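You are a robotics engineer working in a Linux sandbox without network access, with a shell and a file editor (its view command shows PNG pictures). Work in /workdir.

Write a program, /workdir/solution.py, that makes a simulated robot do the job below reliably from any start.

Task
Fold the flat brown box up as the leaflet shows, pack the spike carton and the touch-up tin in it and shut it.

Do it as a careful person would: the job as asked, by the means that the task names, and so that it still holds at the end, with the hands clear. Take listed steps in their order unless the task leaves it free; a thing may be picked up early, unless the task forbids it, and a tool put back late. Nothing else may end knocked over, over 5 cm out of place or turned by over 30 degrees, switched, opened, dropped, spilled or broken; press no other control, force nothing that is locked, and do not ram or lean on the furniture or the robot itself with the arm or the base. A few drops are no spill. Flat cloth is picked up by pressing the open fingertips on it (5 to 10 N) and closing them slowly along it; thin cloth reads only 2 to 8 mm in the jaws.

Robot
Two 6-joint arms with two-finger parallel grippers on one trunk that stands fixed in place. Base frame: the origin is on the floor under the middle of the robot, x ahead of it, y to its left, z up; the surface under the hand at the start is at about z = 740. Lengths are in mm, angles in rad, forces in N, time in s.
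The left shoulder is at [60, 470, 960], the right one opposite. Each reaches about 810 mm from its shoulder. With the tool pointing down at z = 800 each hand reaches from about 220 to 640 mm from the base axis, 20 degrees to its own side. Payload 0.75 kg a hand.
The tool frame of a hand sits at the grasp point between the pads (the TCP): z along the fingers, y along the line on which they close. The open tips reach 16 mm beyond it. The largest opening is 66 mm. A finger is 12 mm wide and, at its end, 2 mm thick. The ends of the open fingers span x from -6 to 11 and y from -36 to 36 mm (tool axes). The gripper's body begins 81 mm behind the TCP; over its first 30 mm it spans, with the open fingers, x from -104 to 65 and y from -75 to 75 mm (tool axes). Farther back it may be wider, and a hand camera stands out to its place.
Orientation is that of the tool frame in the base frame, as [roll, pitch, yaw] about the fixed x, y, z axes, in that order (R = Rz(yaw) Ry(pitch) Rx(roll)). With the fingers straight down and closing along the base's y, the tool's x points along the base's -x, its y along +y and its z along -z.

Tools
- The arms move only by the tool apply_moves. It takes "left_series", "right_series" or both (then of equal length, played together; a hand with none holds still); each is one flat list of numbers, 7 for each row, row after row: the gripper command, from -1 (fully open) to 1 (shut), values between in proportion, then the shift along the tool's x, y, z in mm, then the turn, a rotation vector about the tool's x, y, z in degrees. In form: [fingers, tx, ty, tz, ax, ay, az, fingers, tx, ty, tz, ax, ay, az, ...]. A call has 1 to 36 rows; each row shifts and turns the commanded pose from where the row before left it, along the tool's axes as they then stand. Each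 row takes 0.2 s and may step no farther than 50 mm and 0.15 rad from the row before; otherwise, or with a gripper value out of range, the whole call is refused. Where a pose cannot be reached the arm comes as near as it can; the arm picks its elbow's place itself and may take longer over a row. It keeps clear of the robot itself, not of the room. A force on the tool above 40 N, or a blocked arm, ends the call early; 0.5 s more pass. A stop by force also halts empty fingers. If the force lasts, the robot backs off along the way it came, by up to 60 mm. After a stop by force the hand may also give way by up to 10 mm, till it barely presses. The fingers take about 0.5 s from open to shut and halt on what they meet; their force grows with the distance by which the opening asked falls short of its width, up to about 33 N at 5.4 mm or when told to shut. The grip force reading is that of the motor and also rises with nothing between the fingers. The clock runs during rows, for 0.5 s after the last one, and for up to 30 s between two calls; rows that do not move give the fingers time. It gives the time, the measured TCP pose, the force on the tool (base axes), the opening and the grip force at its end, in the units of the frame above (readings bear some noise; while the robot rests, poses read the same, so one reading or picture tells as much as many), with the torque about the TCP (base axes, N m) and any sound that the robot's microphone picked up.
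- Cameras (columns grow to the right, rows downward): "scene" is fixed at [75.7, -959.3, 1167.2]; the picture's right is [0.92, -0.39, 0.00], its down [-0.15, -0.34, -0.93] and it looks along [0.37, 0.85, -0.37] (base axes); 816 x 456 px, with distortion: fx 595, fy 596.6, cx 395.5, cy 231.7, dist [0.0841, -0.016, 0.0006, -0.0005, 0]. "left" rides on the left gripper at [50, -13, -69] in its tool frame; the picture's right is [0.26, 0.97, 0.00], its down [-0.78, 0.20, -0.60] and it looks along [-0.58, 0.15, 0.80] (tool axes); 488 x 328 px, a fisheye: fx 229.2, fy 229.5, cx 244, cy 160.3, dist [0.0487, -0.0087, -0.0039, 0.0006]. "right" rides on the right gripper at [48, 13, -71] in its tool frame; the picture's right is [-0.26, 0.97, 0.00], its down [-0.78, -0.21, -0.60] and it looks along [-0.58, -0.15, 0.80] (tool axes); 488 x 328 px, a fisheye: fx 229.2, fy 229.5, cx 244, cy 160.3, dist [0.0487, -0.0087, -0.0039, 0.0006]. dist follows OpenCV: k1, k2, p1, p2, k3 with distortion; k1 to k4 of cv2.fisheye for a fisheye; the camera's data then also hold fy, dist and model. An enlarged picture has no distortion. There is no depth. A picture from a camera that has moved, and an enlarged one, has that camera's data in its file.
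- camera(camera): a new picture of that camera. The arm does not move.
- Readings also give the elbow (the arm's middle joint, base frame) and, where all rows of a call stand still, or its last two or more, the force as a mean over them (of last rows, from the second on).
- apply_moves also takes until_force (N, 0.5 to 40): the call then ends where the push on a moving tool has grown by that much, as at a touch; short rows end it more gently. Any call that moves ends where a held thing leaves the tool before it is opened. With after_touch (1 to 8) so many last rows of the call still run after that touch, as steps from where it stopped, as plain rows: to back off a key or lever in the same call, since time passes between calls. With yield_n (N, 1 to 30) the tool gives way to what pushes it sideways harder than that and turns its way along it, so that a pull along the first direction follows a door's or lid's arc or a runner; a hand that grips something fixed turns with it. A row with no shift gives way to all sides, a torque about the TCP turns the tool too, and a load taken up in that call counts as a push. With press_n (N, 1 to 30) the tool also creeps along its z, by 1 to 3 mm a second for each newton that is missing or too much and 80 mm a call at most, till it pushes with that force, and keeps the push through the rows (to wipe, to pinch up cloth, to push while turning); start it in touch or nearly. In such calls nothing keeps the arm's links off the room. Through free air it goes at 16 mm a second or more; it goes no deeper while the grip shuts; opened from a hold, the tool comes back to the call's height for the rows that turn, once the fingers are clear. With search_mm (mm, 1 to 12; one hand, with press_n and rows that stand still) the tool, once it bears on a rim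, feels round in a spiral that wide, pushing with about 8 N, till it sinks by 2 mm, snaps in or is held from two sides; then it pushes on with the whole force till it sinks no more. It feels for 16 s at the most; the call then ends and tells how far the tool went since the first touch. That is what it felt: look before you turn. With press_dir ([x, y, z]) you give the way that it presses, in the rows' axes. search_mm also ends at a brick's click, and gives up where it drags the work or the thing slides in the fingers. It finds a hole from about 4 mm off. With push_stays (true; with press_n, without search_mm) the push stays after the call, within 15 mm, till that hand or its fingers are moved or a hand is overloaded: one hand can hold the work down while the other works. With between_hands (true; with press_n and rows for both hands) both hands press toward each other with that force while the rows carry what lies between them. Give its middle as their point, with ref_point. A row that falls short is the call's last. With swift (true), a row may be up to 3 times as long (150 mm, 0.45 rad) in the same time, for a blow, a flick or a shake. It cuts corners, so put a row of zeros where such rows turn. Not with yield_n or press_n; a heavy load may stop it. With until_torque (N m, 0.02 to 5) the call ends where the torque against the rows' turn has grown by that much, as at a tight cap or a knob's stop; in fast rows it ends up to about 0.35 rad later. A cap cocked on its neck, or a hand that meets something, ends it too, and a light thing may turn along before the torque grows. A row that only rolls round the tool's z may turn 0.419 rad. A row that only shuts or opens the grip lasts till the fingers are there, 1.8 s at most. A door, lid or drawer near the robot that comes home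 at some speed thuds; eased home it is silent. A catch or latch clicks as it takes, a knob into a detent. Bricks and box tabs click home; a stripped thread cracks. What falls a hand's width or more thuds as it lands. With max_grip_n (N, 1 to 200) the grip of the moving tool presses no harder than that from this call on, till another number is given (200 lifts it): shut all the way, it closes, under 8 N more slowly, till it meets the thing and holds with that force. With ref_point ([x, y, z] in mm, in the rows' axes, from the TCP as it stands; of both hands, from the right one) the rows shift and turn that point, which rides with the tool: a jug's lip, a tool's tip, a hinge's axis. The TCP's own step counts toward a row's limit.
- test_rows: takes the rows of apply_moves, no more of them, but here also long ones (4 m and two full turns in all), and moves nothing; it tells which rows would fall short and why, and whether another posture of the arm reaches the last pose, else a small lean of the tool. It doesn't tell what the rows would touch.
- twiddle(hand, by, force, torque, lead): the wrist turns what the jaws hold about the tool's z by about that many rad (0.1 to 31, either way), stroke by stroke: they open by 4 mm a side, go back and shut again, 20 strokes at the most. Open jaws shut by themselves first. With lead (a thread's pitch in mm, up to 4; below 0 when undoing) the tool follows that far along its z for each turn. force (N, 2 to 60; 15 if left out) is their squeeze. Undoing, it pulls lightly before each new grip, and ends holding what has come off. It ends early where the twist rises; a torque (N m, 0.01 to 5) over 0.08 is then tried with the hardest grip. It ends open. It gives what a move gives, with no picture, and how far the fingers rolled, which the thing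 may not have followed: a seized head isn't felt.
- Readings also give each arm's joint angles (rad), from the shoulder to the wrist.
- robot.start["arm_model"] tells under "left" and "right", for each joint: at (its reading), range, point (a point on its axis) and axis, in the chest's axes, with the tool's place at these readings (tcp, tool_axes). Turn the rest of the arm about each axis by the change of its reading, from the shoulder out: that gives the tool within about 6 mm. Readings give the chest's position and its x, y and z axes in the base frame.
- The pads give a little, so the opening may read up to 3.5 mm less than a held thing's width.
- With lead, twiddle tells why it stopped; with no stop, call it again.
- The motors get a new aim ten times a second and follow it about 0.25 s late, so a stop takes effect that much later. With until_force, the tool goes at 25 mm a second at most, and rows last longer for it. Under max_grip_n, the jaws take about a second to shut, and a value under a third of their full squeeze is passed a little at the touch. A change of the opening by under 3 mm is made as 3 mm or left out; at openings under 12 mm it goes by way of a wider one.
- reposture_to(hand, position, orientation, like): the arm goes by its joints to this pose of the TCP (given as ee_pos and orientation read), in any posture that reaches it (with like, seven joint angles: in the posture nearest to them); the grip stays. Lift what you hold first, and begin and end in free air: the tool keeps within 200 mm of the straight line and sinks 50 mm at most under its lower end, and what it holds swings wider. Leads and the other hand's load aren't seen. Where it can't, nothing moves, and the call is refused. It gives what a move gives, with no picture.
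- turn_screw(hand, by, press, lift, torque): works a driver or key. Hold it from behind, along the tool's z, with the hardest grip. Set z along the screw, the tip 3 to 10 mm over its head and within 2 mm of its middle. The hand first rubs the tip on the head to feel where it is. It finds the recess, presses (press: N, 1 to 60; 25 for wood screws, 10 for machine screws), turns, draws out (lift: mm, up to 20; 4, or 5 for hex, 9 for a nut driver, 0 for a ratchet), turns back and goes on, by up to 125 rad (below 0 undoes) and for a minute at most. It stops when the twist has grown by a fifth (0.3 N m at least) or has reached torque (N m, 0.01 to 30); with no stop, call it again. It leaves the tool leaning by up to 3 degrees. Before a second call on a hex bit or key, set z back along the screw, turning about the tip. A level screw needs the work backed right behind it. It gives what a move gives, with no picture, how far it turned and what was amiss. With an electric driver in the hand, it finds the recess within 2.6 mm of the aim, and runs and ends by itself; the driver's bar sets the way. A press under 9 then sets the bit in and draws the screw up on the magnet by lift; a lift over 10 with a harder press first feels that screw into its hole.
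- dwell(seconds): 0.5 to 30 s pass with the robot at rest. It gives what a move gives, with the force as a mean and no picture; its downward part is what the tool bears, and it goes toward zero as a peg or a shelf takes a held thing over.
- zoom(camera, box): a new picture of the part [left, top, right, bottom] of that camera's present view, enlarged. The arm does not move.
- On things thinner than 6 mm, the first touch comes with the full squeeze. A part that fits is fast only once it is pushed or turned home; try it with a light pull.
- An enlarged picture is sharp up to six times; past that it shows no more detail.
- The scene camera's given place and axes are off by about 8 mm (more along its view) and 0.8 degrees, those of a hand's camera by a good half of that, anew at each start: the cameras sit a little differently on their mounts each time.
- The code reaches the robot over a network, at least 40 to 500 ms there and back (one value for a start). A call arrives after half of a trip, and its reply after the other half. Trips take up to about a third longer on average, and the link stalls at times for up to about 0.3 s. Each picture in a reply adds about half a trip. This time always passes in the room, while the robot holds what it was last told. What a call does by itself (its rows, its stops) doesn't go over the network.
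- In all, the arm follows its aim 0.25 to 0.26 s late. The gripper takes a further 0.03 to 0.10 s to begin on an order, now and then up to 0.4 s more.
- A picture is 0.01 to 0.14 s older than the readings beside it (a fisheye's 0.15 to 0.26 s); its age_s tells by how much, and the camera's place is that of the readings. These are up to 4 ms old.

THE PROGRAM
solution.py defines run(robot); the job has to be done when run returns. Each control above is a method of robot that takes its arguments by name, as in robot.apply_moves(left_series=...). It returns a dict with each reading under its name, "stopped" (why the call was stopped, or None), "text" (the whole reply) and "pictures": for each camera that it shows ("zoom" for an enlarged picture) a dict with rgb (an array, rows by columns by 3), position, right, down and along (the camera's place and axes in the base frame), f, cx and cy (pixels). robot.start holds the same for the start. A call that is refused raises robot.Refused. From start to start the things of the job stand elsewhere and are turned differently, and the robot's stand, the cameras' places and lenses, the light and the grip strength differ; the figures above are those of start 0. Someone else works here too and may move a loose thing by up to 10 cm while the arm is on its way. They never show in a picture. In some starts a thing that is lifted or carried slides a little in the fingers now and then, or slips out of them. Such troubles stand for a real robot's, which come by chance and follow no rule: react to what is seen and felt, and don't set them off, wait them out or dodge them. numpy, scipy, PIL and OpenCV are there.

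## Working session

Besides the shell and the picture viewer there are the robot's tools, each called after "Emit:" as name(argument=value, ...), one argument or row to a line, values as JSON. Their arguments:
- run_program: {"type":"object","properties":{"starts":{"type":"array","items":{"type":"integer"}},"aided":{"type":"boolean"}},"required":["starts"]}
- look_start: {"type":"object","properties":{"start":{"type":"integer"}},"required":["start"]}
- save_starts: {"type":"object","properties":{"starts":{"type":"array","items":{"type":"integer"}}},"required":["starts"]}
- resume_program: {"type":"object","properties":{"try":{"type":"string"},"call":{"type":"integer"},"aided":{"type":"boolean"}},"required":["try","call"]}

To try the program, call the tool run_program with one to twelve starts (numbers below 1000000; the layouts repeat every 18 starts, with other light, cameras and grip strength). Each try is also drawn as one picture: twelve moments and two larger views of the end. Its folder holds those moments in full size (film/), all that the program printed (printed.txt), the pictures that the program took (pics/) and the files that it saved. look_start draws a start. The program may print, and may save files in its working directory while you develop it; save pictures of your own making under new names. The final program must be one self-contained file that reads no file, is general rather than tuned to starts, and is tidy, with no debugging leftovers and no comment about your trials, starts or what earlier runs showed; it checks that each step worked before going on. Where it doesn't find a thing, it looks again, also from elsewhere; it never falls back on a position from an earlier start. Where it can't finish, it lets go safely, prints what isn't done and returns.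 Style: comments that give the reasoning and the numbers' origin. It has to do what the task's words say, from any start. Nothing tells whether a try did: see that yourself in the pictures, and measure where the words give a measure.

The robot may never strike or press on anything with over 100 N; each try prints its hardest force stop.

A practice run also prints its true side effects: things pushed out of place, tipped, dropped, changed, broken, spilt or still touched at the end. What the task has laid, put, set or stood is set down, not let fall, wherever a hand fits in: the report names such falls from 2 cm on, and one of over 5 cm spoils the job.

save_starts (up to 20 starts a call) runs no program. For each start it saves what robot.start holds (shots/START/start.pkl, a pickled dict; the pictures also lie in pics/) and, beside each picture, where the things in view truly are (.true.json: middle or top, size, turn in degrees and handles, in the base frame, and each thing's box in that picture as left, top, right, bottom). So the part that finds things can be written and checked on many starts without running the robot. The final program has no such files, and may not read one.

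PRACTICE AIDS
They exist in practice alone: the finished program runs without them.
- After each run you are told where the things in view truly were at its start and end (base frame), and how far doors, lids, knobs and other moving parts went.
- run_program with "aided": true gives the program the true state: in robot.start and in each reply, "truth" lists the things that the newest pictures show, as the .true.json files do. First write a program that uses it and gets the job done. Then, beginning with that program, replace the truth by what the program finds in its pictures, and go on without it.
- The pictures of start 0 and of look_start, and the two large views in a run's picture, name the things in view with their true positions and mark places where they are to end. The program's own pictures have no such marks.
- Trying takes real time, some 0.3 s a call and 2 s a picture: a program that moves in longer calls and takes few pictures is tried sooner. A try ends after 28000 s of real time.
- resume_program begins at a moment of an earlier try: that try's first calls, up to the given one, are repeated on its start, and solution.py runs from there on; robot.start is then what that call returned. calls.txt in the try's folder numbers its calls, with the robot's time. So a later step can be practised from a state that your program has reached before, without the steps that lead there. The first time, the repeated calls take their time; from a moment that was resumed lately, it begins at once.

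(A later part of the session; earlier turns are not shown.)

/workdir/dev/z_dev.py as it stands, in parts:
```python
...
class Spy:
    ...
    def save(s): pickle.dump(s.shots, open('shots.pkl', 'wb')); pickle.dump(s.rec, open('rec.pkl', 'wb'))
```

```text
truly, parts that move: flat brown box left lid wing turns from 90 (shut) to 0 (open) degrees: -0 at the start, -0 to 172 on the way, 98.5 at the end; flat brown box lid flap turns from 90 (shut) to 0 (open) degrees: -0 at the start, -0 to 122.7 on the way, 85.3 at the end; flat brown box lid turns from 90 (shut) to 0 (open) degrees: 0.1 at the start, -1 to 94.7 on the way, 94.5 at the end; flat brown box left back ear turns from 90 (shut) to 0 (open) degrees: -0 at the start, -77.3 to 142.1 on the way, 89.5 at the end; flat brown box left side turns from 90 (shut) to 0 (open) degrees: -0 at the start, -0 to 160.7 on the way, 89.7 at the end; flat brown box back wall turns from 90 (shut) to 0 (open) degrees: -0.1 at the start, -1 to 90.5 on the way, 87.8 at the end; flat brown box left front ear turns from 90 (shut) to 0 (open) degrees: -0 at the start, -77.3 to 139.8 on the way, 89.6 at the end; flat brown box right lid wing turns from 90 (shut) to 0 (open) degrees: -0 at the start, -0 to 172 on the way, 99.6 at the end
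The box is packed and shut.

start 1055: the program ran to its end; ended at 1075 s after 559 calls; force stops 0; side effects: none; picture: runs/104_start1055/film.png
truly, at the start (base frame, mm): flat brown box middle [312.0, -172.0, 742.0], turned 7.0 degrees; spike carton middle [496.0, 125.0, 750.0], turned 173.0 degrees; flat brown box inside top [311.0, -170.0, 743.0], turned 7.0 degrees; touch-up tin middle [405.0, 221.0, 750.0], turned 28.0 degrees; flat brown box lid flap middle [275.0, 135.0, 741.0], turned to -0.0 degrees (shut 90.0, open 0.0); flat brown box right lid wing middle [388.0, 53.0, 741.0], turned to -0.0 degrees (shut 90.0, open 0.0); flat brown box lid middle [286.0, 38.0, 741.0], turned to 0.1 degrees (shut 90.0, open 0.0); flat brown box back wall middle [299.0, -65.0, 742.0], turned to -0.1 degrees (shut 90.0, open 0.0); flat brown box right side middle [424.0, -158.0, 742.0], turned to -0.0 degrees (shut 90.0, open 0.0); flat brown box left side middle [199.0, -186.0, 742.0], turned to -0.0 degrees (shut 90.0, open 0.0); flat brown box right back ear middle [411.0, -52.0, 742.0], turned to -0.0 degrees (shut 90.0, open 0.0); flat brown box front wall middle [325.0, -280.0, 742.0], turned to 0.0 degrees (shut 90.0, open 0.0); flat brown box left lid wing middle [184.0, 29.0, 741.0], turned to -0.0 degrees (shut 90.0, open 0.0); flat brown box left back ear middle [187.0, -79.0, 742.0], turned to -0.0 degrees (shut 90.0, open 0.0); flat brown box wall top middle [328.0, -309.0, 742.0], turned to -0.0 degrees (shut 90.0, open 0.0); flat brown box right front ear middle [437.0, -265.0, 742.0], turned to -0.0 degrees (shut 90.0, open 0.0)
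truly, at the end (base frame, mm): flat brown box middle [400.0, -28.0, 741.0], turned -2.0 degrees; blue spike middle [501.0, -505.0, 785.0], turned -90.0 degrees; flat brown box wall top middle [398.0, -107.0, 795.0], turned to 87.6 degrees (shut 90.0, open 0.0); blue spike middle [551.0, -505.0, 785.0], turned -90.0 degrees; flat brown box front wall middle [398.0, -110.0, 768.0], turned to 89.5 degrees (shut 90.0, open 0.0); flat brown box inner wall middle [398.0, -103.0, 769.0], turned to 91.6 degrees (shut 90.0, open 0.0); blue spike middle [603.0, -505.0, 785.0], turned -90.0 degrees; drilled block middle [578.0, -505.0, 760.0], turned -90.0 degrees; flat brown box back wall middle [403.0, 54.0, 768.0], turned to 87.8 degrees (shut 90.0, open 0.0); flat brown box left back ear middle [346.0, 52.0, 768.0], turned to 89.5 degrees (shut 90.0, open 0.0); flat brown box lid middle [401.0, -21.0, 791.0], turned to 94.6 degrees (shut 90.0, open 0.0); flat brown box left side middle [314.0, -26.0, 768.0], turned to 89.7 degrees (shut 90.0, open 0.0); flat brown box left lid wing middle [321.0, -21.0, 771.0], turned to 97.6 degrees (shut 90.0, open 0.0); blue spike middle [657.0, -505.0, 785.0], turned -90.0 degrees; flat brown box right side middle [487.0, -31.0, 768.0], turned to 89.7 degrees (shut 90.0, open 0.0)
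truly, parts that move: flat brown box lid flap turns from 90 (shut) to 0 (open) degrees: -0 at the start, -0 to 114.3 on the way, 85.1 at the end; flat brown box right lid wing turns from 90 (shut) to 0 (open) degrees: -0 at the start, -0 to 172 on the way, 99.4 at the end; flat brown box lid turns from 90 (shut) to 0 (open) degrees: 0.1 at the start, -1.1 to 94.7 on the way, 94.6 at the end; flat brown box back wall turns from 90 (shut) to 0 (open) degrees: -0.1 at the start, -1.7 to 90.5 on the way, 87.8 at the end; flat brown box right side turns from 90 (shut) to 0 (open) degrees: -0 at the start, -0 to 161.1 on the way, 89.7 at the end; flat brown box left side turns from 90 (shut) to 0 (open) degrees: -0 at the start, -0 to 160.7 on the way, 89.7 at the end; flat brown box right back ear turns from 90 (shut) to 0 (open) degrees: -0 at the start, -78.8 to 138.4 on the way, 89.5 at the end; flat brown box front wall turns from 90 (shut) to 0 (open) degrees: 0 at the start, -1.6 to 91.3 on the way, 89.5 at the end
The box is packed and shut.

start 1056: the program ran to its end; ended at 1202 s after 541 calls; force stops 0; side effects: none; picture: runs/104_start1056/film.png
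truly, at the start (base frame, mm): flat brown box middle [441.0, -44.0, 742.0], turned -161.0 degrees; spike carton middle [459.0, 231.0, 750.0], turned -81.0 degrees; flat brown box inside top [442.0, -45.0, 743.0], turned -161.0 degrees; touch-up tin middle [345.0, 231.0, 750.0], turned 29.0 degrees; flat brown box right side middle [334.0, -81.0, 742.0], turned to -0.0 degrees (shut 90.0, open 0.0); flat brown box right front ear middle [299.0, 20.0, 742.0], turned to -0.0 degrees (shut 90.0, open 0.0); flat brown box right back ear middle [370.0, -183.0, 742.0], turned to -0.0 degrees (shut 90.0, open 0.0); flat brown box front wall middle [405.0, 58.0, 742.0], turned to 0.0 degrees (shut 90.0, open 0.0); flat brown box wall top middle [395.0, 87.0, 742.0], turned to -0.0 degrees (shut 90.0, open 0.0); flat brown box back wall middle [477.0, -146.0, 742.0], turned to -0.1 degrees (shut 90.0, open 0.0); flat brown box inner wall middle [386.0, 114.0, 742.0], turned to 0.0 degrees (shut 90.0, open 0.0); flat brown box left side middle [548.0, -6.0, 742.0], turned to -0.0 degrees (shut 90.0, open 0.0); flat brown box left front ear middle [512.0, 95.0, 742.0], turned to -0.0 degrees (shut 90.0, open 0.0); flat brown box right lid wing middle [416.0, -280.0, 741.0], turned to -0.0 degrees (shut 90.0, open 0.0); flat brown box left back ear middle [583.0, -108.0, 742.0], turned to -0.0 degrees (shut 90.0, open 0.0); flat brown box lid middle [511.0, -243.0, 741.0], turned to 0.1 degrees (shut 90.0, open 0.0)
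truly, at the end (base frame, mm): flat brown box middle [412.0, 12.0, 741.0], turned -178.0 degrees; blue spike middle [501.0, -505.0, 785.0], turned -90.0 degrees; blue spike middle [551.0, -505.0, 785.0], turned -90.0 degrees; flat brown box wall top middle [409.0, 91.0, 794.0], turned to 91.1 degrees (shut 90.0, open 0.0); flat brown box front wall middle [409.0, 94.0, 768.0], turned to 89.5 degrees (shut 90.0, open 0.0); flat brown box right front ear middle [352.0, 89.0, 768.0], turned to 89.6 degrees (shut 90.0, open 0.0); flat brown box inner wall middle [409.0, 87.0, 768.0], turned to 88.1 degrees (shut 90.0, open 0.0); blue spike middle [603.0, -505.0, 785.0], turned -90.0 degrees; drilled block middle [578.0, -505.0, 760.0], turned -90.0 degrees; flat brown box back wall middle [414.0, -70.0, 768.0], turned to 87.8 degrees (shut 90.0, open 0.0); blue spike middle [657.0, -505.0, 785.0], turned -90.0 degrees; flat brown box lid middle [412.0, 5.0, 791.0], turned to 94.5 degrees (shut 90.0, open 0.0); flat brown box right side middle [325.0, 9.0, 768.0], turned to 89.7 degrees (shut 90.0, open 0.0); flat brown box right lid wing middle [333.0, 5.0, 771.0], turned to 98.1 degrees (shut 90.0, open 0.0); flat brown box left side middle [498.0, 15.0, 768.0], turned to 89.7 degrees (shut 90.0, open 0.0)
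truly, parts that move: flat brown box right side turns from 90 (shut) to 0 (open) degrees: -0 at the start, -0 to 160.7 on the way, 89.7 at the end; flat brown box right front ear turns from 90 (shut) to 0 (open) degrees: -0 at the start, -77 to 138.5 on the way, 89.6 at the end; flat brown box right back ear turns from 90 (shut) to 0 (open) degrees: -0 at the start, -77 to 140.5 on the way, 89.5 at the end; flat brown box front wall turns from 90 (shut) to 0 (open) degrees: 0 at the start, -1.9 to 90.7 on the way, 89.5 at the end; flat brown box wall top turns from 90 (shut) to 0 (open) degrees: -0 at the start, -0.5 to 98.5 on the way, 91.1 at the end; flat brown box back wall turns from 90 (shut) to 0 (open) degrees: -0.1 at the start, -1.7 to 90.5 on the way, 87.8 at the end; flat brown box inner wall turns from 90 (shut) to 0 (open) degrees: 0 at the start, -0.3 to 109.3 on the way, 88.1 at the end; flat brown box left side turns from 90 (shut) to 0 (open) degrees: -0 at the start, -0 to 161.1 on the way, 89.7 at the end
The box is packed and shut.

start 1057: the program ran to its end; ended at 1390 s after 623 calls; force stops 0; side effects: none; picture: runs/104_start1057/film.png
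truly, at the start (base frame, mm): flat brown box middle [497.0, -245.0, 742.0], turned 162.0 degrees; spike carton middle [501.0, 64.0, 750.0], turned -11.0 degrees; flat brown box inside top [496.0, -246.0, 743.0], turned 162.0 degrees; touch-up tin middle [382.0, 119.0, 750.0], turned 70.0 degrees; flat brown box right side middle [390.0, -209.0, 742.0], turned to -0.0 degrees (shut 90.0, open 0.0); flat brown box right back ear middle [356.0, -312.0, 742.0], turned to -0.0 degrees (shut 90.0, open 0.0); flat brown box right front ear middle [423.0, -107.0, 742.0], turned to -0.0 degrees (shut 90.0, open 0.0); flat brown box back wall middle [463.0, -348.0, 742.0], turned to -0.1 degrees (shut 90.0, open 0.0); flat brown box front wall middle [531.0, -142.0, 742.0], turned to 0.0 degrees (shut 90.0, open 0.0); flat brown box right lid wing middle [333.0, -417.0, 741.0], turned to -0.0 degrees (shut 90.0, open 0.0); flat brown box wall top middle [540.0, -114.0, 742.0], turned to -0.0 degrees (shut 90.0, open 0.0); flat brown box inner wall middle [549.0, -86.0, 742.0], turned to 0.0 degrees (shut 90.0, open 0.0); flat brown box lid middle [431.0, -445.0, 741.0], turned to 0.1 degrees (shut 90.0, open 0.0); flat brown box left side middle [605.0, -280.0, 742.0], turned to -0.0 degrees (shut 90.0, open 0.0); flat brown box left back ear middle [571.0, -382.0, 742.0], turned to -0.0 degrees (shut 90.0, open 0.0); flat brown box left front ear middle [638.0, -178.0, 742.0], turned to -0.0 degrees (shut 90.0, open 0.0)
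truly, at the end (base frame, mm): flat brown box middle [401.0, 17.0, 741.0], turned -179.0 degrees; flat brown box wall top middle [400.0, 95.0, 795.0], turned to 90.3 degrees (shut 90.0, open 0.0); flat brown box front wall middle [400.0, 99.0, 768.0], turned to 89.5 degrees (shut 90.0, open 0.0); flat brown box right front ear middle [343.0, 95.0, 768.0], turned to 89.6 degrees (shut 90.0, open 0.0); flat brown box inner wall middle [400.0, 92.0, 768.0], turned to 89.6 degrees (shut 90.0, open 0.0); flat brown box back wall middle [402.0, -66.0, 768.0], turned to 87.8 degrees (shut 90.0, open 0.0); flat brown box lid middle [401.0, 10.0, 791.0], turned to 94.7 degrees (shut 90.0, open 0.0); flat brown box right side middle [315.0, 16.0, 768.0], turned to 89.7 degrees (shut 90.0, open 0.0); flat brown box right lid wing middle [323.0, 11.0, 771.0], turned to 99.0 degrees (shut 90.0, open 0.0); blue spike middle [601.0, -605.0, 785.0], turned -90.0 degrees; flat brown box left side middle [488.0, 18.0, 768.0], turned to 89.7 degrees (shut 90.0, open 0.0); blue spike middle [651.0, -605.0, 785.0], turned -90.0 degrees; drilled block middle [678.0, -605.0, 760.0], turned -90.0 degrees; blue spike middle [703.0, -605.0, 785.0], turned -90.0 degrees
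truly, parts that move: flat brown box right side turns from 90 (shut) to 0 (open) degrees: -0 at the start, -0 to 160.5 on the way, 89.7 at the end; flat brown box right back ear turns from 90 (shut) to 0 (open) degrees: -0 at the start, -76.5 to 139.9 on the way, 89.5 at the end; flat brown box right front ear turns from 90 (shut) to 0 (open) degrees: -0 at the start, -76.5 to 138.4 on the way, 89.6 at the end; flat brown box back wall turns from 90 (shut) to 0 (open) degrees: -0.1 at the start, -1.7 to 90.5 on the way, 87.8 at the end; flat brown box front wall turns from 90 (shut) to 0 (open) degrees: 0 at the start, -0.6 to 91 on the way, 89.5 at the end; flat brown box right lid wing turns from 90 (shut) to 0 (open) degrees: -0 at the start, -0 to 172 on the way, 99 at the end; flat brown box wall top turns from 90 (shut) to 0 (open) degrees: -0 at the start, -1.2 to 98.5 on the way, 90.3 at the end; flat brown box inner wall turns from 90 (shut) to 0 (open) degrees: 0 at the start, -1.3 to 110.1 on the way, 89.6 at the end
The box is packed and shut.

start 1058: the program ran to its end; ended at 1127 s after 532 calls; force stops 0; side effects: none; picture: runs/104_start1058/film.png
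truly, at the start (base frame, mm): flat brown box middle [419.0, -67.0, 742.0], turned 175.0 degrees; spike carton middle [605.0, 207.0, 750.0], turned 147.0 degrees; flat brown box inside top [418.0, -69.0, 743.0], turned 175.0 degrees; touch-up tin middle [420.0, 229.0, 750.0], turned -140.0 degrees; flat brown box inner wall middle [433.0, 100.0, 742.0], turned to 0.0 degrees (shut 90.0, open 0.0); flat brown box right side middle [306.0, -57.0, 742.0], turned to -0.0 degrees (shut 90.0, open 0.0); flat brown box right back ear middle [297.0, -164.0, 742.0], turned to -0.0 degrees (shut 90.0, open 0.0); flat brown box wall top middle [431.0, 71.0, 742.0], turned to -0.0 degrees (shut 90.0, open 0.0); flat brown box right front ear middle [315.0, 50.0, 742.0], turned to -0.0 degrees (shut 90.0, open 0.0); flat brown box front wall middle [428.0, 41.0, 742.0], turned to 0.0 degrees (shut 90.0, open 0.0); flat brown box back wall middle [409.0, -175.0, 742.0], turned to -0.1 degrees (shut 90.0, open 0.0); flat brown box right lid wing middle [298.0, -272.0, 741.0], turned to -0.0 degrees (shut 90.0, open 0.0); flat brown box left front ear middle [541.0, 30.0, 742.0], turned to -0.0 degrees (shut 90.0, open 0.0); flat brown box lid middle [400.0, -277.0, 741.0], turned to 0.1 degrees (shut 90.0, open 0.0); flat brown box left side middle [531.0, -77.0, 742.0], turned to -0.0 degrees (shut 90.0, open 0.0); flat brown box left back ear middle [522.0, -184.0, 742.0], turned to -0.0 degrees (shut 90.0, open 0.0)
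truly, at the end (base frame, mm): blue spike middle [551.0, -455.0, 785.0], turned -90.0 degrees; blue spike middle [601.0, -455.0, 785.0], turned -90.0 degrees; flat brown box wall top middle [407.0, 92.0, 795.0], turned to 86.4 degrees (shut 90.0, open 0.0); flat brown box front wall middle [407.0, 96.0, 768.0], turned to 89.5 degrees (shut 90.0, open 0.0); flat brown box right front ear middle [349.0, 92.0, 768.0], turned to 89.6 degrees (shut 90.0, open 0.0); flat brown box inner wall middle [407.0, 89.0, 769.0], turned to 92.8 degrees (shut 90.0, open 0.0); drilled block middle [628.0, -455.0, 760.0], turned -90.0 degrees; blue spike middle [653.0, -455.0, 785.0], turned -90.0 degrees; flat brown box back wall middle [407.0, -69.0, 768.0], turned to 87.8 degrees (shut 90.0, open 0.0); flat brown box lid middle [407.0, 7.0, 791.0], turned to 94.6 degrees (shut 90.0, open 0.0); blue spike middle [707.0, -455.0, 785.0], turned -90.0 degrees; flat brown box right side middle [320.0, 13.0, 768.0], turned to 89.7 degrees (shut 90.0, open 0.0); flat brown box right lid wing middle [328.0, 9.0, 771.0], turned to 97.8 degrees (shut 90.0, open 0.0); flat brown box left side middle [494.0, 14.0, 768.0], turned to 89.7 degrees (shut 90.0, open 0.0)
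truly, parts that move: flat brown box inner wall turns from 90 (shut) to 0 (open) degrees: 0 at the start, 0 to 109.9 on the way, 92.8 at the end; flat brown box right side turns from 90 (shut) to 0 (open) degrees: -0 at the start, -0 to 160.6 on the way, 89.7 at the end; flat brown box right back ear turns from 90 (shut) to 0 (open) degrees: -0 at the start, -76.8 to 142 on the way, 89.5 at the end; flat brown box wall top turns from 90 (shut) to 0 (open) degrees: -0 at the start, -0.1 to 97.4 on the way, 86.4 at the end; flat brown box right front ear turns from 90 (shut) to 0 (open) degrees: -0 at the start, -76.9 to 138.5 on the way, 89.6 at the end; flat brown box front wall turns from 90 (shut) to 0 (open) degrees: 0 at the start, -0.1 to 91.9 on the way, 89.5 at the end; flat brown box back wall turns from 90 (shut) to 0 (open) degrees: -0.1 at the start, -1.6 to 90.5 on the way, 87.8 at the end; flat brown box right lid wing turns from 90 (shut) to 0 (open) degrees: -0 at the start, -0 to 172 on the way, 97.8 at the end
The box is packed and shut.

start 1059: the program ran to its end; ended at 1196 s after 633 calls; force stops 1, the hardest at 40 N; side effects: none; picture: runs/104_start1059/film.png
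truly, at the start (base frame, mm): flat brown box middle [475.0, -125.0, 742.0], turned 137.0 degrees; spike carton middle [363.0, 158.0, 750.0], turned 54.0 degrees; flat brown box inside top [474.0, -126.0, 743.0], turned 137.0 degrees; touch-up tin middle [296.0, -12.0, 750.0], turned -54.0 degrees; flat brown box right back ear middle [319.0, -127.0, 742.0], turned to -0.0 degrees (shut 90.0, open 0.0); flat brown box right front ear middle [465.0, 31.0, 742.0], turned to -0.0 degrees (shut 90.0, open 0.0); flat brown box right lid wing middle [254.0, -213.0, 741.0], turned to -0.0 degrees (shut 90.0, open 0.0); flat brown box back wall middle [401.0, -204.0, 742.0], turned to -0.1 degrees (shut 90.0, open 0.0); flat brown box right side middle [392.0, -48.0, 742.0], turned to -0.0 degrees (shut 90.0, open 0.0); flat brown box lid middle [331.0, -280.0, 741.0], turned to 0.1 degrees (shut 90.0, open 0.0); flat brown box lid flap middle [264.0, -352.0, 741.0], turned to -0.0 degrees (shut 90.0, open 0.0); flat brown box left back ear middle [484.0, -281.0, 742.0], turned to -0.0 degrees (shut 90.0, open 0.0); flat brown box inner wall middle [589.0, -2.0, 742.0], turned to 0.0 degrees (shut 90.0, open 0.0); flat brown box wall top middle [569.0, -24.0, 742.0], turned to -0.0 degrees (shut 90.0, open 0.0); flat brown box left lid wing middle [404.0, -352.0, 741.0], turned to -0.0 degrees (shut 90.0, open 0.0); flat brown box front wall middle [548.0, -46.0, 742.0], turned to 0.0 degrees (shut 90.0, open 0.0)
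truly, at the end (base frame, mm): flat brown box middle [399.0, 16.0, 741.0], turned -178.0 degrees; flat brown box wall top middle [397.0, 95.0, 795.0], turned to 90.0 degrees (shut 90.0, open 0.0); flat brown box front wall middle [397.0, 98.0, 768.0], turned to 89.5 degrees (shut 90.0, open 0.0); flat brown box right front ear middle [340.0, 93.0, 768.0], turned to 89.6 degrees (shut 90.0, open 0.0); flat brown box inner wall middle [397.0, 91.0, 768.0], turned to 89.3 degrees (shut 90.0, open 0.0); blue spike middle [551.0, -555.0, 785.0], turned -90.0 degrees; flat brown box back wall middle [402.0, -66.0, 768.0], turned to 87.8 degrees (shut 90.0, open 0.0); blue spike middle [601.0, -555.0, 785.0], turned -90.0 degrees; flat brown box lid middle [400.0, 9.0, 791.0], turned to 94.7 degrees (shut 90.0, open 0.0); drilled block middle [628.0, -555.0, 760.0], turned -90.0 degrees; flat brown box right side middle [313.0, 14.0, 768.0], turned to 89.7 degrees (shut 90.0, open 0.0); blue spike middle [653.0, -555.0, 785.0], turned -90.0 degrees; flat brown box right lid wing middle [320.0, 9.0, 771.0], turned to 97.7 degrees (shut 90.0, open 0.0); flat brown box left side middle [486.0, 19.0, 768.0], turned to 89.7 degrees (shut 90.0, open 0.0); blue spike middle [707.0, -555.0, 785.0], turned -90.0 degrees; leaflet middle [788.0, -204.0, 873.0], turned -94.0 degrees
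truly, parts that move: flat brown box right back ear turns from 90 (shut) to 0 (open) degrees: -0 at the start, -76.3 to 141.8 on the way, 89.5 at the end; flat brown box right front ear turns from 90 (shut) to 0 (open) degrees: -0 at the start, -76.3 to 140 on the way, 89.6 at the end; flat brown box right lid wing turns from 90 (shut) to 0 (open) degrees: -0 at the start, -0 to 172 on the way, 97.7 at the end; flat brown box back wall turns from 90 (shut) to 0 (open) degrees: -0.1 at the start, -1.8 to 90.5 on the way, 87.8 at the end; flat brown box right side turns from 90 (shut) to 0 (open) degrees: -0 at the start, -0 to 160.5 on the way, 89.7 at the end; flat brown box lid turns from 90 (shut) to 0 (open) degrees: 0.1 at the start, -1.3 to 94.7 on the way, 94.7 at the end; flat brown box lid flap turns from 90 (shut) to 0 (open) degrees: -0 at the start, -0 to 117.5 on the way, 85.1 at the end; flat brown box left back ear turns from 90 (shut) to 0 (open) degrees: -0 at the start, -78.8 to 137.7 on the way, 89.5 at the end
Once more, front ear+: stopped in row 3 (right hand): the force on the tool passed its limit at 40 N (the readings are from after the stop); the commanded pose is now the measured one
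The box is packed and shut.

start 1060: the program ran to its end; ended at 1201 s after 551 calls; force stops 0; side effects: none; picture: runs/104_start1060/film.png
truly, at the start (base frame, mm): flat brown box middle [546.0, -244.0, 741.0], turned 30.0 degrees; spike carton middle [340.0, 25.0, 753.0], turned -114.0 degrees; flat brown box inside top [545.0, -242.0, 743.0], turned 30.0 degrees; touch-up tin middle [454.0, 131.0, 750.0], turned -137.0 degrees; flat brown box lid flap middle [392.0, 25.0, 741.0], turned to -0.0 degrees (shut 90.0, open 0.0); flat brown box lid middle [441.0, -60.0, 742.0], turned to 0.0 degrees (shut 90.0, open 0.0); flat brown box left lid wing middle [351.0, -108.0, 742.0], turned to 0.0 degrees (shut 90.0, open 0.0); flat brown box right lid wing middle [528.0, -6.0, 742.0], turned to 0.0 degrees (shut 90.0, open 0.0); flat brown box back wall middle [492.0, -150.0, 741.0], turned to -0.0 degrees (shut 90.0, open 0.0); flat brown box left back ear middle [395.0, -206.0, 741.0], turned to 0.0 degrees (shut 90.0, open 0.0); flat brown box right back ear middle [591.0, -94.0, 741.0], turned to 0.0 degrees (shut 90.0, open 0.0); flat brown box left side middle [448.0, -300.0, 741.0], turned to 0.0 degrees (shut 90.0, open 0.0); flat brown box left front ear middle [502.0, -393.0, 742.0], turned to 0.0 degrees (shut 90.0, open 0.0)
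truly, at the end (base frame, mm): flat brown box middle [411.0, -22.0, 741.0], turned -2.0 degrees; flat brown box wall top middle [408.0, -101.0, 794.0], turned to 91.2 degrees (shut 90.0, open 0.0); flat brown box front wall middle [408.0, -104.0, 768.0], turned to 89.5 degrees (shut 90.0, open 0.0); flat brown box inner wall middle [408.0, -97.0, 768.0], turned to 88.1 degrees (shut 90.0, open 0.0); blue spike middle [551.0, -555.0, 785.0], turned -90.0 degrees; flat brown box back wall middle [414.0, 60.0, 768.0], turned to 87.8 degrees (shut 90.0, open 0.0); flat brown box left back ear middle [357.0, 58.0, 768.0], turned to 89.5 degrees (shut 90.0, open 0.0); blue spike middle [601.0, -555.0, 785.0], turned -90.0 degrees; flat brown box lid middle [411.0, -15.0, 792.0], turned to 94.3 degrees (shut 90.0, open 0.0); flat brown box left side middle [324.0, -19.0, 768.0], turned to 89.7 degrees (shut 90.0, open 0.0); flat brown box left lid wing middle [332.0, -15.0, 771.0], turned to 98.4 degrees (shut 90.0, open 0.0); flat brown box right side middle [497.0, -26.0, 768.0], turned to 89.7 degrees (shut 90.0, open 0.0); drilled block middle [628.0, -555.0, 760.0], turned -90.0 degrees; blue spike middle [653.0, -555.0, 785.0], turned -90.0 degrees; blue spike middle [707.0, -555.0, 785.0], turned -90.0 degrees
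truly, parts that move: flat brown box lid flap turns from 90 (shut) to 0 (open) degrees: -0 at the start, -0 to 122.4 on the way, 85.5 at the end; flat brown box lid turns from 90 (shut) to 0 (open) degrees: 0 at the start, -1 to 94.7 on the way, 94.3 at the end; flat brown box left lid wing turns from 90 (shut) to 0 (open) degrees: 0 at the start, 0 to 172 on the way, 98.4 at the end; flat brown box right lid wing turns from 90 (shut) to 0 (open) degrees: 0 at the start, 0 to 172 on the way, 99.1 at the end; flat brown box back wall turns from 90 (shut) to 0 (open) degrees: -0 at the start, -1.7 to 90.5 on the way, 87.8 at the end; flat brown box left back ear turns from 90 (shut) to 0 (open) degrees: 0 at the start, -77.4 to 141.1 on the way, 89.5 at the end; flat brown box right back ear turns from 90 (shut) to 0 (open) degrees: 0 at the start, -78.9 to 138.7 on the way, 89.5 at the end; flat brown box left side turns from 90 (shut) to 0 (open) degrees: 0 at the start, 0 to 160.8 on the way, 89.7 at the end
The box is packed and shut.

start 1061: the program ran to its end; ended at 1181 s after 626 calls; force stops 2, the hardest at 40 N; side effects: none; picture: runs/104_start1061/film.png
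truly, at the start (base frame, mm): flat brown box middle [482.0, -186.0, 742.0], turned 169.0 degrees; spike carton middle [564.0, 74.0, 750.0], turned 19.0 degrees; flat brown box inside top [482.0, -188.0, 743.0], turned 169.0 degrees; touch-up tin middle [375.0, 83.0, 750.0], turned 42.0 degrees; flat brown box right front ear middle [391.0, -59.0, 742.0], turned to -0.0 degrees (shut 90.0, open 0.0); flat brown box right back ear middle [350.0, -270.0, 742.0], turned to -0.0 degrees (shut 90.0, open 0.0); flat brown box right side middle [371.0, -164.0, 742.0], turned to -0.0 degrees (shut 90.0, open 0.0); flat brown box inner wall middle [514.0, -21.0, 742.0], turned to 0.0 degrees (shut 90.0, open 0.0); flat brown box wall top middle [508.0, -50.0, 742.0], turned to -0.0 degrees (shut 90.0, open 0.0); flat brown box back wall middle [461.0, -292.0, 742.0], turned to -0.1 degrees (shut 90.0, open 0.0); flat brown box right lid wing middle [341.0, -377.0, 741.0], turned to -0.0 degrees (shut 90.0, open 0.0); flat brown box front wall middle [502.0, -80.0, 742.0], turned to 0.0 degrees (shut 90.0, open 0.0); flat brown box lid middle [442.0, -393.0, 741.0], turned to 0.1 degrees (shut 90.0, open 0.0); flat brown box left back ear middle [572.0, -313.0, 742.0], turned to -0.0 degrees (shut 90.0, open 0.0); flat brown box left side middle [593.0, -207.0, 742.0], turned to -0.0 degrees (shut 90.0, open 0.0); flat brown box lid flap middle [423.0, -490.0, 741.0], turned to -0.0 degrees (shut 90.0, open 0.0)
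truly, at the end (base frame, mm): flat brown box middle [402.0, 24.0, 741.0], turned -179.0 degrees; flat brown box wall top middle [400.0, 103.0, 795.0], turned to 90.2 degrees (shut 90.0, open 0.0); flat brown box front wall middle [400.0, 106.0, 768.0], turned to 89.5 degrees (shut 90.0, open 0.0); flat brown box right front ear middle [343.0, 101.0, 768.0], turned to 89.6 degrees (shut 90.0, open 0.0); flat brown box lid flap middle [401.0, 94.0, 766.0], turned to 85.3 degrees (shut 90.0, open 0.0); flat brown box back wall middle [404.0, -58.0, 768.0], turned to 87.8 degrees (shut 90.0, open 0.0); blue spike middle [551.0, -605.0, 785.0], turned -90.0 degrees; flat brown box lid middle [403.0, 17.0, 791.0], turned to 94.4 degrees (shut 90.0, open 0.0); flat brown box right side middle [316.0, 22.0, 768.0], turned to 89.7 degrees (shut 90.0, open 0.0); flat brown box right lid wing middle [323.0, 18.0, 771.0], turned to 98.3 degrees (shut 90.0, open 0.0); blue spike middle [601.0, -605.0, 785.0], turned -90.0 degrees; flat brown box left side middle [489.0, 26.0, 768.0], turned to 89.7 degrees (shut 90.0, open 0.0); flat brown box left lid wing middle [481.0, 22.0, 771.0], turned to 98.8 degrees (shut 90.0, open 0.0); drilled block middle [628.0, -605.0, 760.0], turned -90.0 degrees; blue spike middle [653.0, -605.0, 785.0], turned -90.0 degrees; blue spike middle [707.0, -605.0, 785.0], turned -90.0 degrees
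truly, parts that move: flat brown box right front ear turns from 90 (shut) to 0 (open) degrees: -0 at the start, -77.6 to 138.5 on the way, 89.6 at the end; flat brown box right back ear turns from 90 (shut) to 0 (open) degrees: -0 at the start, -77.6 to 141.7 on the way, 89.5 at the end; flat brown box right side turns from 90 (shut) to 0 (open) degrees: -0 at the start, -0 to 160.8 on the way, 89.7 at the end; flat brown box inner wall turns from 90 (shut) to 0 (open) degrees: 0 at the start, -1.5 to 109.2 on the way, 89 at the end; flat brown box wall top turns from 90 (shut) to 0 (open) degrees: -0 at the start, -1.4 to 98.3 on the way, 90.2 at the end; flat brown box back wall turns from 90 (shut) to 0 (open) degrees: -0.1 at the start, -1.5 to 90.5 on the way, 87.8 at the end; flat brown box right lid wing turns from 90 (shut) to 0 (open) degrees: -0 at the start, -0 to 172 on the way, 98.3 at the end; flat brown box front wall turns from 90 (shut) to 0 (open) degrees: 0 at the start, -1.1 to 90.7 on the way, 89.5 at the end
Once more, near side: stopped in row 6 (left hand): the force on the tool passed its limit at 40 N (the readings are from after the stop); the commanded pose is now the measured one
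Once more, front ear+: stopped in row 4 (right hand): the force on the tool passed its limit at 40 N (the readings are from after the stop); the commanded pose is now the measured one
The box is packed and shut.

start 1062: the program ran to its end; ended at 1083 s after 561 calls; force stops 0; side effects: none; picture: runs/104_start1062/film.png
truly, at the start (base frame, mm): flat brown box middle [348.0, -198.0, 742.0], turned -157.0 degrees; spike carton middle [417.0, 92.0, 750.0], turned 35.0 degrees; flat brown box inside top [349.0, -200.0, 743.0], turned -157.0 degrees; touch-up tin middle [304.0, 113.0, 750.0], turned -9.0 degrees; flat brown box back wall middle [391.0, -298.0, 742.0], turned to -0.1 degrees (shut 90.0, open 0.0); flat brown box lid middle [431.0, -392.0, 741.0], turned to 0.1 degrees (shut 90.0, open 0.0); flat brown box left back ear middle [494.0, -253.0, 742.0], turned to -0.0 degrees (shut 90.0, open 0.0); flat brown box left lid wing middle [527.0, -356.0, 741.0], turned to -0.0 degrees (shut 90.0, open 0.0); flat brown box right back ear middle [286.0, -341.0, 742.0], turned to -0.0 degrees (shut 90.0, open 0.0); flat brown box right lid wing middle [338.0, -436.0, 741.0], turned to -0.0 degrees (shut 90.0, open 0.0); flat brown box inner wall middle [283.0, -44.0, 742.0], turned to 0.0 degrees (shut 90.0, open 0.0); flat brown box left front ear middle [410.0, -55.0, 742.0], turned to -0.0 degrees (shut 90.0, open 0.0); flat brown box wall top middle [294.0, -71.0, 742.0], turned to -0.0 degrees (shut 90.0, open 0.0); flat brown box lid flap middle [469.0, -483.0, 741.0], turned to -0.0 degrees (shut 90.0, open 0.0); flat brown box left side middle [453.0, -154.0, 742.0], turned to -0.0 degrees (shut 90.0, open 0.0); flat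 brown box front wall middle [306.0, -98.0, 742.0], turned to 0.0 degrees (shut 90.0, open 0.0)
truly, at the end (base frame, mm): flat brown box middle [406.0, 26.0, 741.0], turned -178.0 degrees; flat brown box wall top middle [404.0, 104.0, 795.0], turned to 90.5 degrees (shut 90.0, open 0.0); blue spike middle [501.0, -555.0, 785.0], turned -90.0 degrees; flat brown box front wall middle [404.0, 107.0, 768.0], turned to 89.5 degrees (shut 90.0, open 0.0); flat brown box right front ear middle [346.0, 102.0, 768.0], turned to 89.6 degrees (shut 90.0, open 0.0); flat brown box inner wall middle [404.0, 100.0, 768.0], turned to 88.8 degrees (shut 90.0, open 0.0); blue spike middle [551.0, -555.0, 785.0], turned -90.0 degrees; flat brown box back wall middle [408.0, -57.0, 768.0], turned to 87.8 degrees (shut 90.0, open 0.0); blue spike middle [603.0, -555.0, 785.0], turned -90.0 degrees; drilled block middle [578.0, -555.0, 760.0], turned -90.0 degrees; flat brown box lid middle [406.0, 19.0, 791.0], turned to 94.6 degrees (shut 90.0, open 0.0); flat brown box right side middle [319.0, 23.0, 768.0], turned to 89.7 degrees (shut 90.0, open 0.0); flat brown box right lid wing middle [327.0, 19.0, 771.0], turned to 98.1 degrees (shut 90.0, open 0.0); flat brown box left side middle [492.0, 28.0, 768.0], turned to 89.7 degrees (shut 90.0, open 0.0); blue spike middle [657.0, -555.0, 785.0], turned -90.0 degrees; leaflet middle [759.0, -157.0, 873.0], turned -77.0 degrees
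truly, parts that move: flat brown box back wall turns from 90 (shut) to 0 (open) degrees: -0.1 at the start, -1.4 to 90.5 on the way, 87.8 at the end; flat brown box lid turns from 90 (shut) to 0 (open) degrees: 0.1 at the start, -1.1 to 94.7 on the way, 94.6 at the end; flat brown box left back ear turns from 90 (shut) to 0 (open) degrees: -0 at the start, -78.6 to 138.8 on the way, 89.5 at the end; flat brown box left lid wing turns from 90 (shut) to 0 (open) degrees: -0 at the start, -0 to 172 on the way, 98.7 at the end; flat brown box right back ear turns from 90 (shut) to 0 (open) degrees: -0 at the start, -76.7 to 141 on the way, 89.5 at the end; flat brown box right lid wing turns from 90 (shut) to 0 (open) degrees: -0 at the start, -0 to 172 on the way, 98.1 at the end; flat brown box inner wall turns from 90 (shut) to 0 (open) degrees: 0 at the start, 0 to 109.5 on the way, 88.8 at the end; flat brown box left front ear turns from 90 (shut) to 0 (open) degrees: -0 at the start, -78.6 to 138.1 on the way, 89.6 at the end
The box is packed and shut.

start 1063: the program ran to its end; ended at 1097 s after 557 calls; force stops 0; side effects: none; picture: runs/104_start1063/film.png
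truly, at the start (base frame, mm): flat brown box middle [442.0, -162.0, 741.0], turned -18.0 degrees; spike carton middle [582.0, 164.0, 752.0], turned -159.0 degrees; flat brown box inside top [443.0, -161.0, 743.0], turned -18.0 degrees; touch-up tin middle [325.0, 137.0, 750.0], turned 159.0 degrees; flat brown box left side middle [335.0, -127.0, 741.0], turned to -0.0 degrees (shut 90.0, open 0.0); flat brown box left front ear middle [301.0, -229.0, 741.0], turned to -0.0 degrees (shut 90.0, open 0.0); flat brown box front wall middle [408.0, -265.0, 741.0], turned to -0.0 degrees (shut 90.0, open 0.0); flat brown box wall top middle [399.0, -293.0, 741.0], turned to 0.0 degrees (shut 90.0, open 0.0); flat brown box left back ear middle [368.0, -25.0, 741.0], turned to 0.0 degrees (shut 90.0, open 0.0); flat brown box back wall middle [476.0, -59.0, 741.0], turned to 0.0 degrees (shut 90.0, open 0.0); flat brown box left lid wing middle [412.0, 74.0, 741.0], turned to 0.0 degrees (shut 90.0, open 0.0); flat brown box inner wall middle [390.0, -321.0, 741.0], turned to 0.0 degrees (shut 90.0, open 0.0); flat brown box right side middle [550.0, -197.0, 741.0], turned to 0.0 degrees (shut 90.0, open 0.0); flat brown box right front ear middle [516.0, -300.0, 741.0], turned to 0.0 degrees (shut 90.0, open 0.0); flat brown box right back ear middle [583.0, -95.0, 741.0], turned to 0.0 degrees (shut 90.0, open 0.0); flat brown box lid middle [508.0, 39.0, 741.0], turned to 0.0 degrees (shut 90.0, open 0.0)
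truly, at the end (base frame, mm): flat brown box middle [388.0, -19.0, 741.0], turned -2.0 degrees; flat brown box wall top middle [385.0, -97.0, 795.0], turned to 88.5 degrees (shut 90.0, open 0.0); flat brown box front wall middle [385.0, -101.0, 768.0], turned to 89.5 degrees (shut 90.0, open 0.0); flat brown box inner wall middle [386.0, -94.0, 769.0], turned to 90.7 degrees (shut 90.0, open 0.0); flat brown box back wall middle [391.0, 64.0, 768.0], turned to 87.8 degrees (shut 90.0, open 0.0); flat brown box left back ear middle [334.0, 61.0, 768.0], turned to 89.5 degrees (shut 90.0, open 0.0); blue spike middle [551.0, -555.0, 785.0], turned -90.0 degrees; flat brown box lid middle [388.0, -12.0, 792.0], turned to 94.4 degrees (shut 90.0, open 0.0); blue spike middle [601.0, -555.0, 785.0], turned -90.0 degrees; flat brown box left side middle [302.0, -16.0, 768.0], turned to 89.7 degrees (shut 90.0, open 0.0); flat brown box left lid wing middle [309.0, -12.0, 771.0], turned to 98.0 degrees (shut 90.0, open 0.0); flat brown box right side middle [475.0, -22.0, 768.0], turned to 89.7 degrees (shut 90.0, open 0.0); drilled block middle [628.0, -555.0, 760.0], turned -90.0 degrees; blue spike middle [653.0, -555.0, 785.0], turned -90.0 degrees; blue spike middle [707.0, -555.0, 785.0], turned -90.0 degrees
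truly, parts that move: flat brown box left side turns from 90 (shut) to 0 (open) degrees: -0 at the start, -0 to 160.8 on the way, 89.7 at the end; flat brown box left front ear turns from 90 (shut) to 0 (open) degrees: -0 at the start, -77.4 to 138.2 on the way, 89.6 at the end; flat brown box front wall turns from 90 (shut) to 0 (open) degrees: -0 at the start, -0 to 91.1 on the way, 89.5 at the end; flat brown box wall top turns from 90 (shut) to 0 (open) degrees: 0 at the start, 0 to 98.4 on the way, 88.5 at the end; flat brown box left back ear turns from 90 (shut) to 0 (open) degrees: 0 at the start, -77.4 to 139.9 on the way, 89.5 at the end; flat brown box back wall turns from 90 (shut) to 0 (open) degrees: 0 at the start, -1.6 to 90.5 on the way, 87.8 at the end; flat brown box left lid wing turns from 90 (shut) to 0 (open) degrees: 0 at the start, 0 to 172 on the way, 98 at the end; flat brown box inner wall turns from 90 (shut) to 0 (open) degrees: 0 at the start, 0 to 109.6 on the way, 90.7 at the end
The box is packed and shut.
```

```bash
cd /workdir; ls runs/104_start1052 runs/104_start1052/film; ls runs/104_start1052/pics | tail -30; ls runs/104_start1052/pics | wc -l
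```

```text
runs/104_start1052:
calls.txt
film
film.png
pics
printed.txt
solution.py

runs/104_start1052/film:
00_0s.png
01_70s.png
02_111s.png
03_204s.png
04_338s.png
05_498s.png
06_558s.png
07_662s.png
08_824s.png
09_1003s.png
10_1051s.png
11_1141s.png
584_right.json
584_right.png
590_left.json
590_left.png
591_right.json
591_right.png
593_left.json
593_left.png
594_right.json
594_right.png
596_left.json
596_left.png
597_right.json
597_right.png
598_scene.json
598_scene.png
600_left.json
600_left.png
601_right.json
601_right.png
602_scene.json
602_scene.png
604_right.json
604_right.png
629_left.json
629_left.png
630_right.json
630_right.png
631_scene.json
631_scene.png
280
```

View /workdir/runs/104_start1052/film.png

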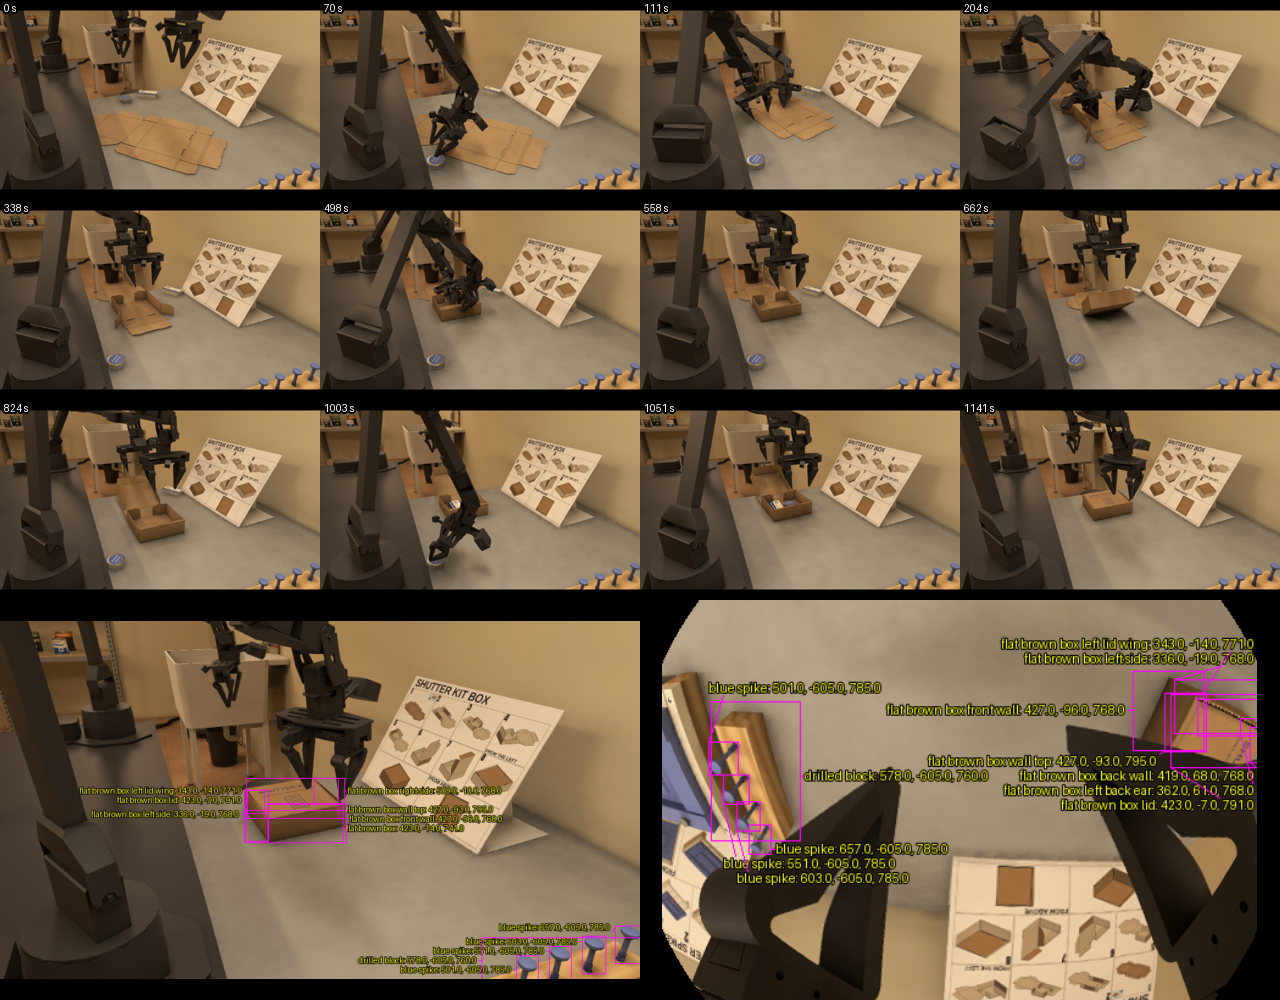

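```bash
cd /workdir; cat > dev/ends.py <<'P'
import sys,glob,re
from PIL import Image, ImageDraw
ds=sorted(glob.glob(f'/workdir/runs/{sys.argv[1]}_*'))
W,H=330,222
rows=(len(ds)+1)//2
M=Image.new('RGB',(W*6,H*rows))
for i,d in enumerate(ds):
    ps=sorted(glob.glob(d+'/pics/*.png'),key=lambda p:int(re.findall(r'(\d+)_',p.split('/')[-1])[0]))
    hand=[p for p in ps if 'scene' not in p]
    # last three are the final inspection; before them the glance before closing, and before that the look after setting down
    pick=[hand[-4],hand[-3],[p for p in ps if 'scene' in p][-1]]
    for j,p in enumerate(pick):
        im=Image.open(p).convert('RGB')
        if j==2: im=im.crop((200,100,560,342))
        im=im.resize((W,H)); ImageDraw.Draw(im).text((4,4),d[-4:]+' '+p.split('/')[-1],fill='yellow')
        M.paste(im,(W*(3*(i%2)+j),H*(i//2)))
M.save('/tmp/ends.png')
P
python3 dev/ends.py 104
```

```text
(no output)
```

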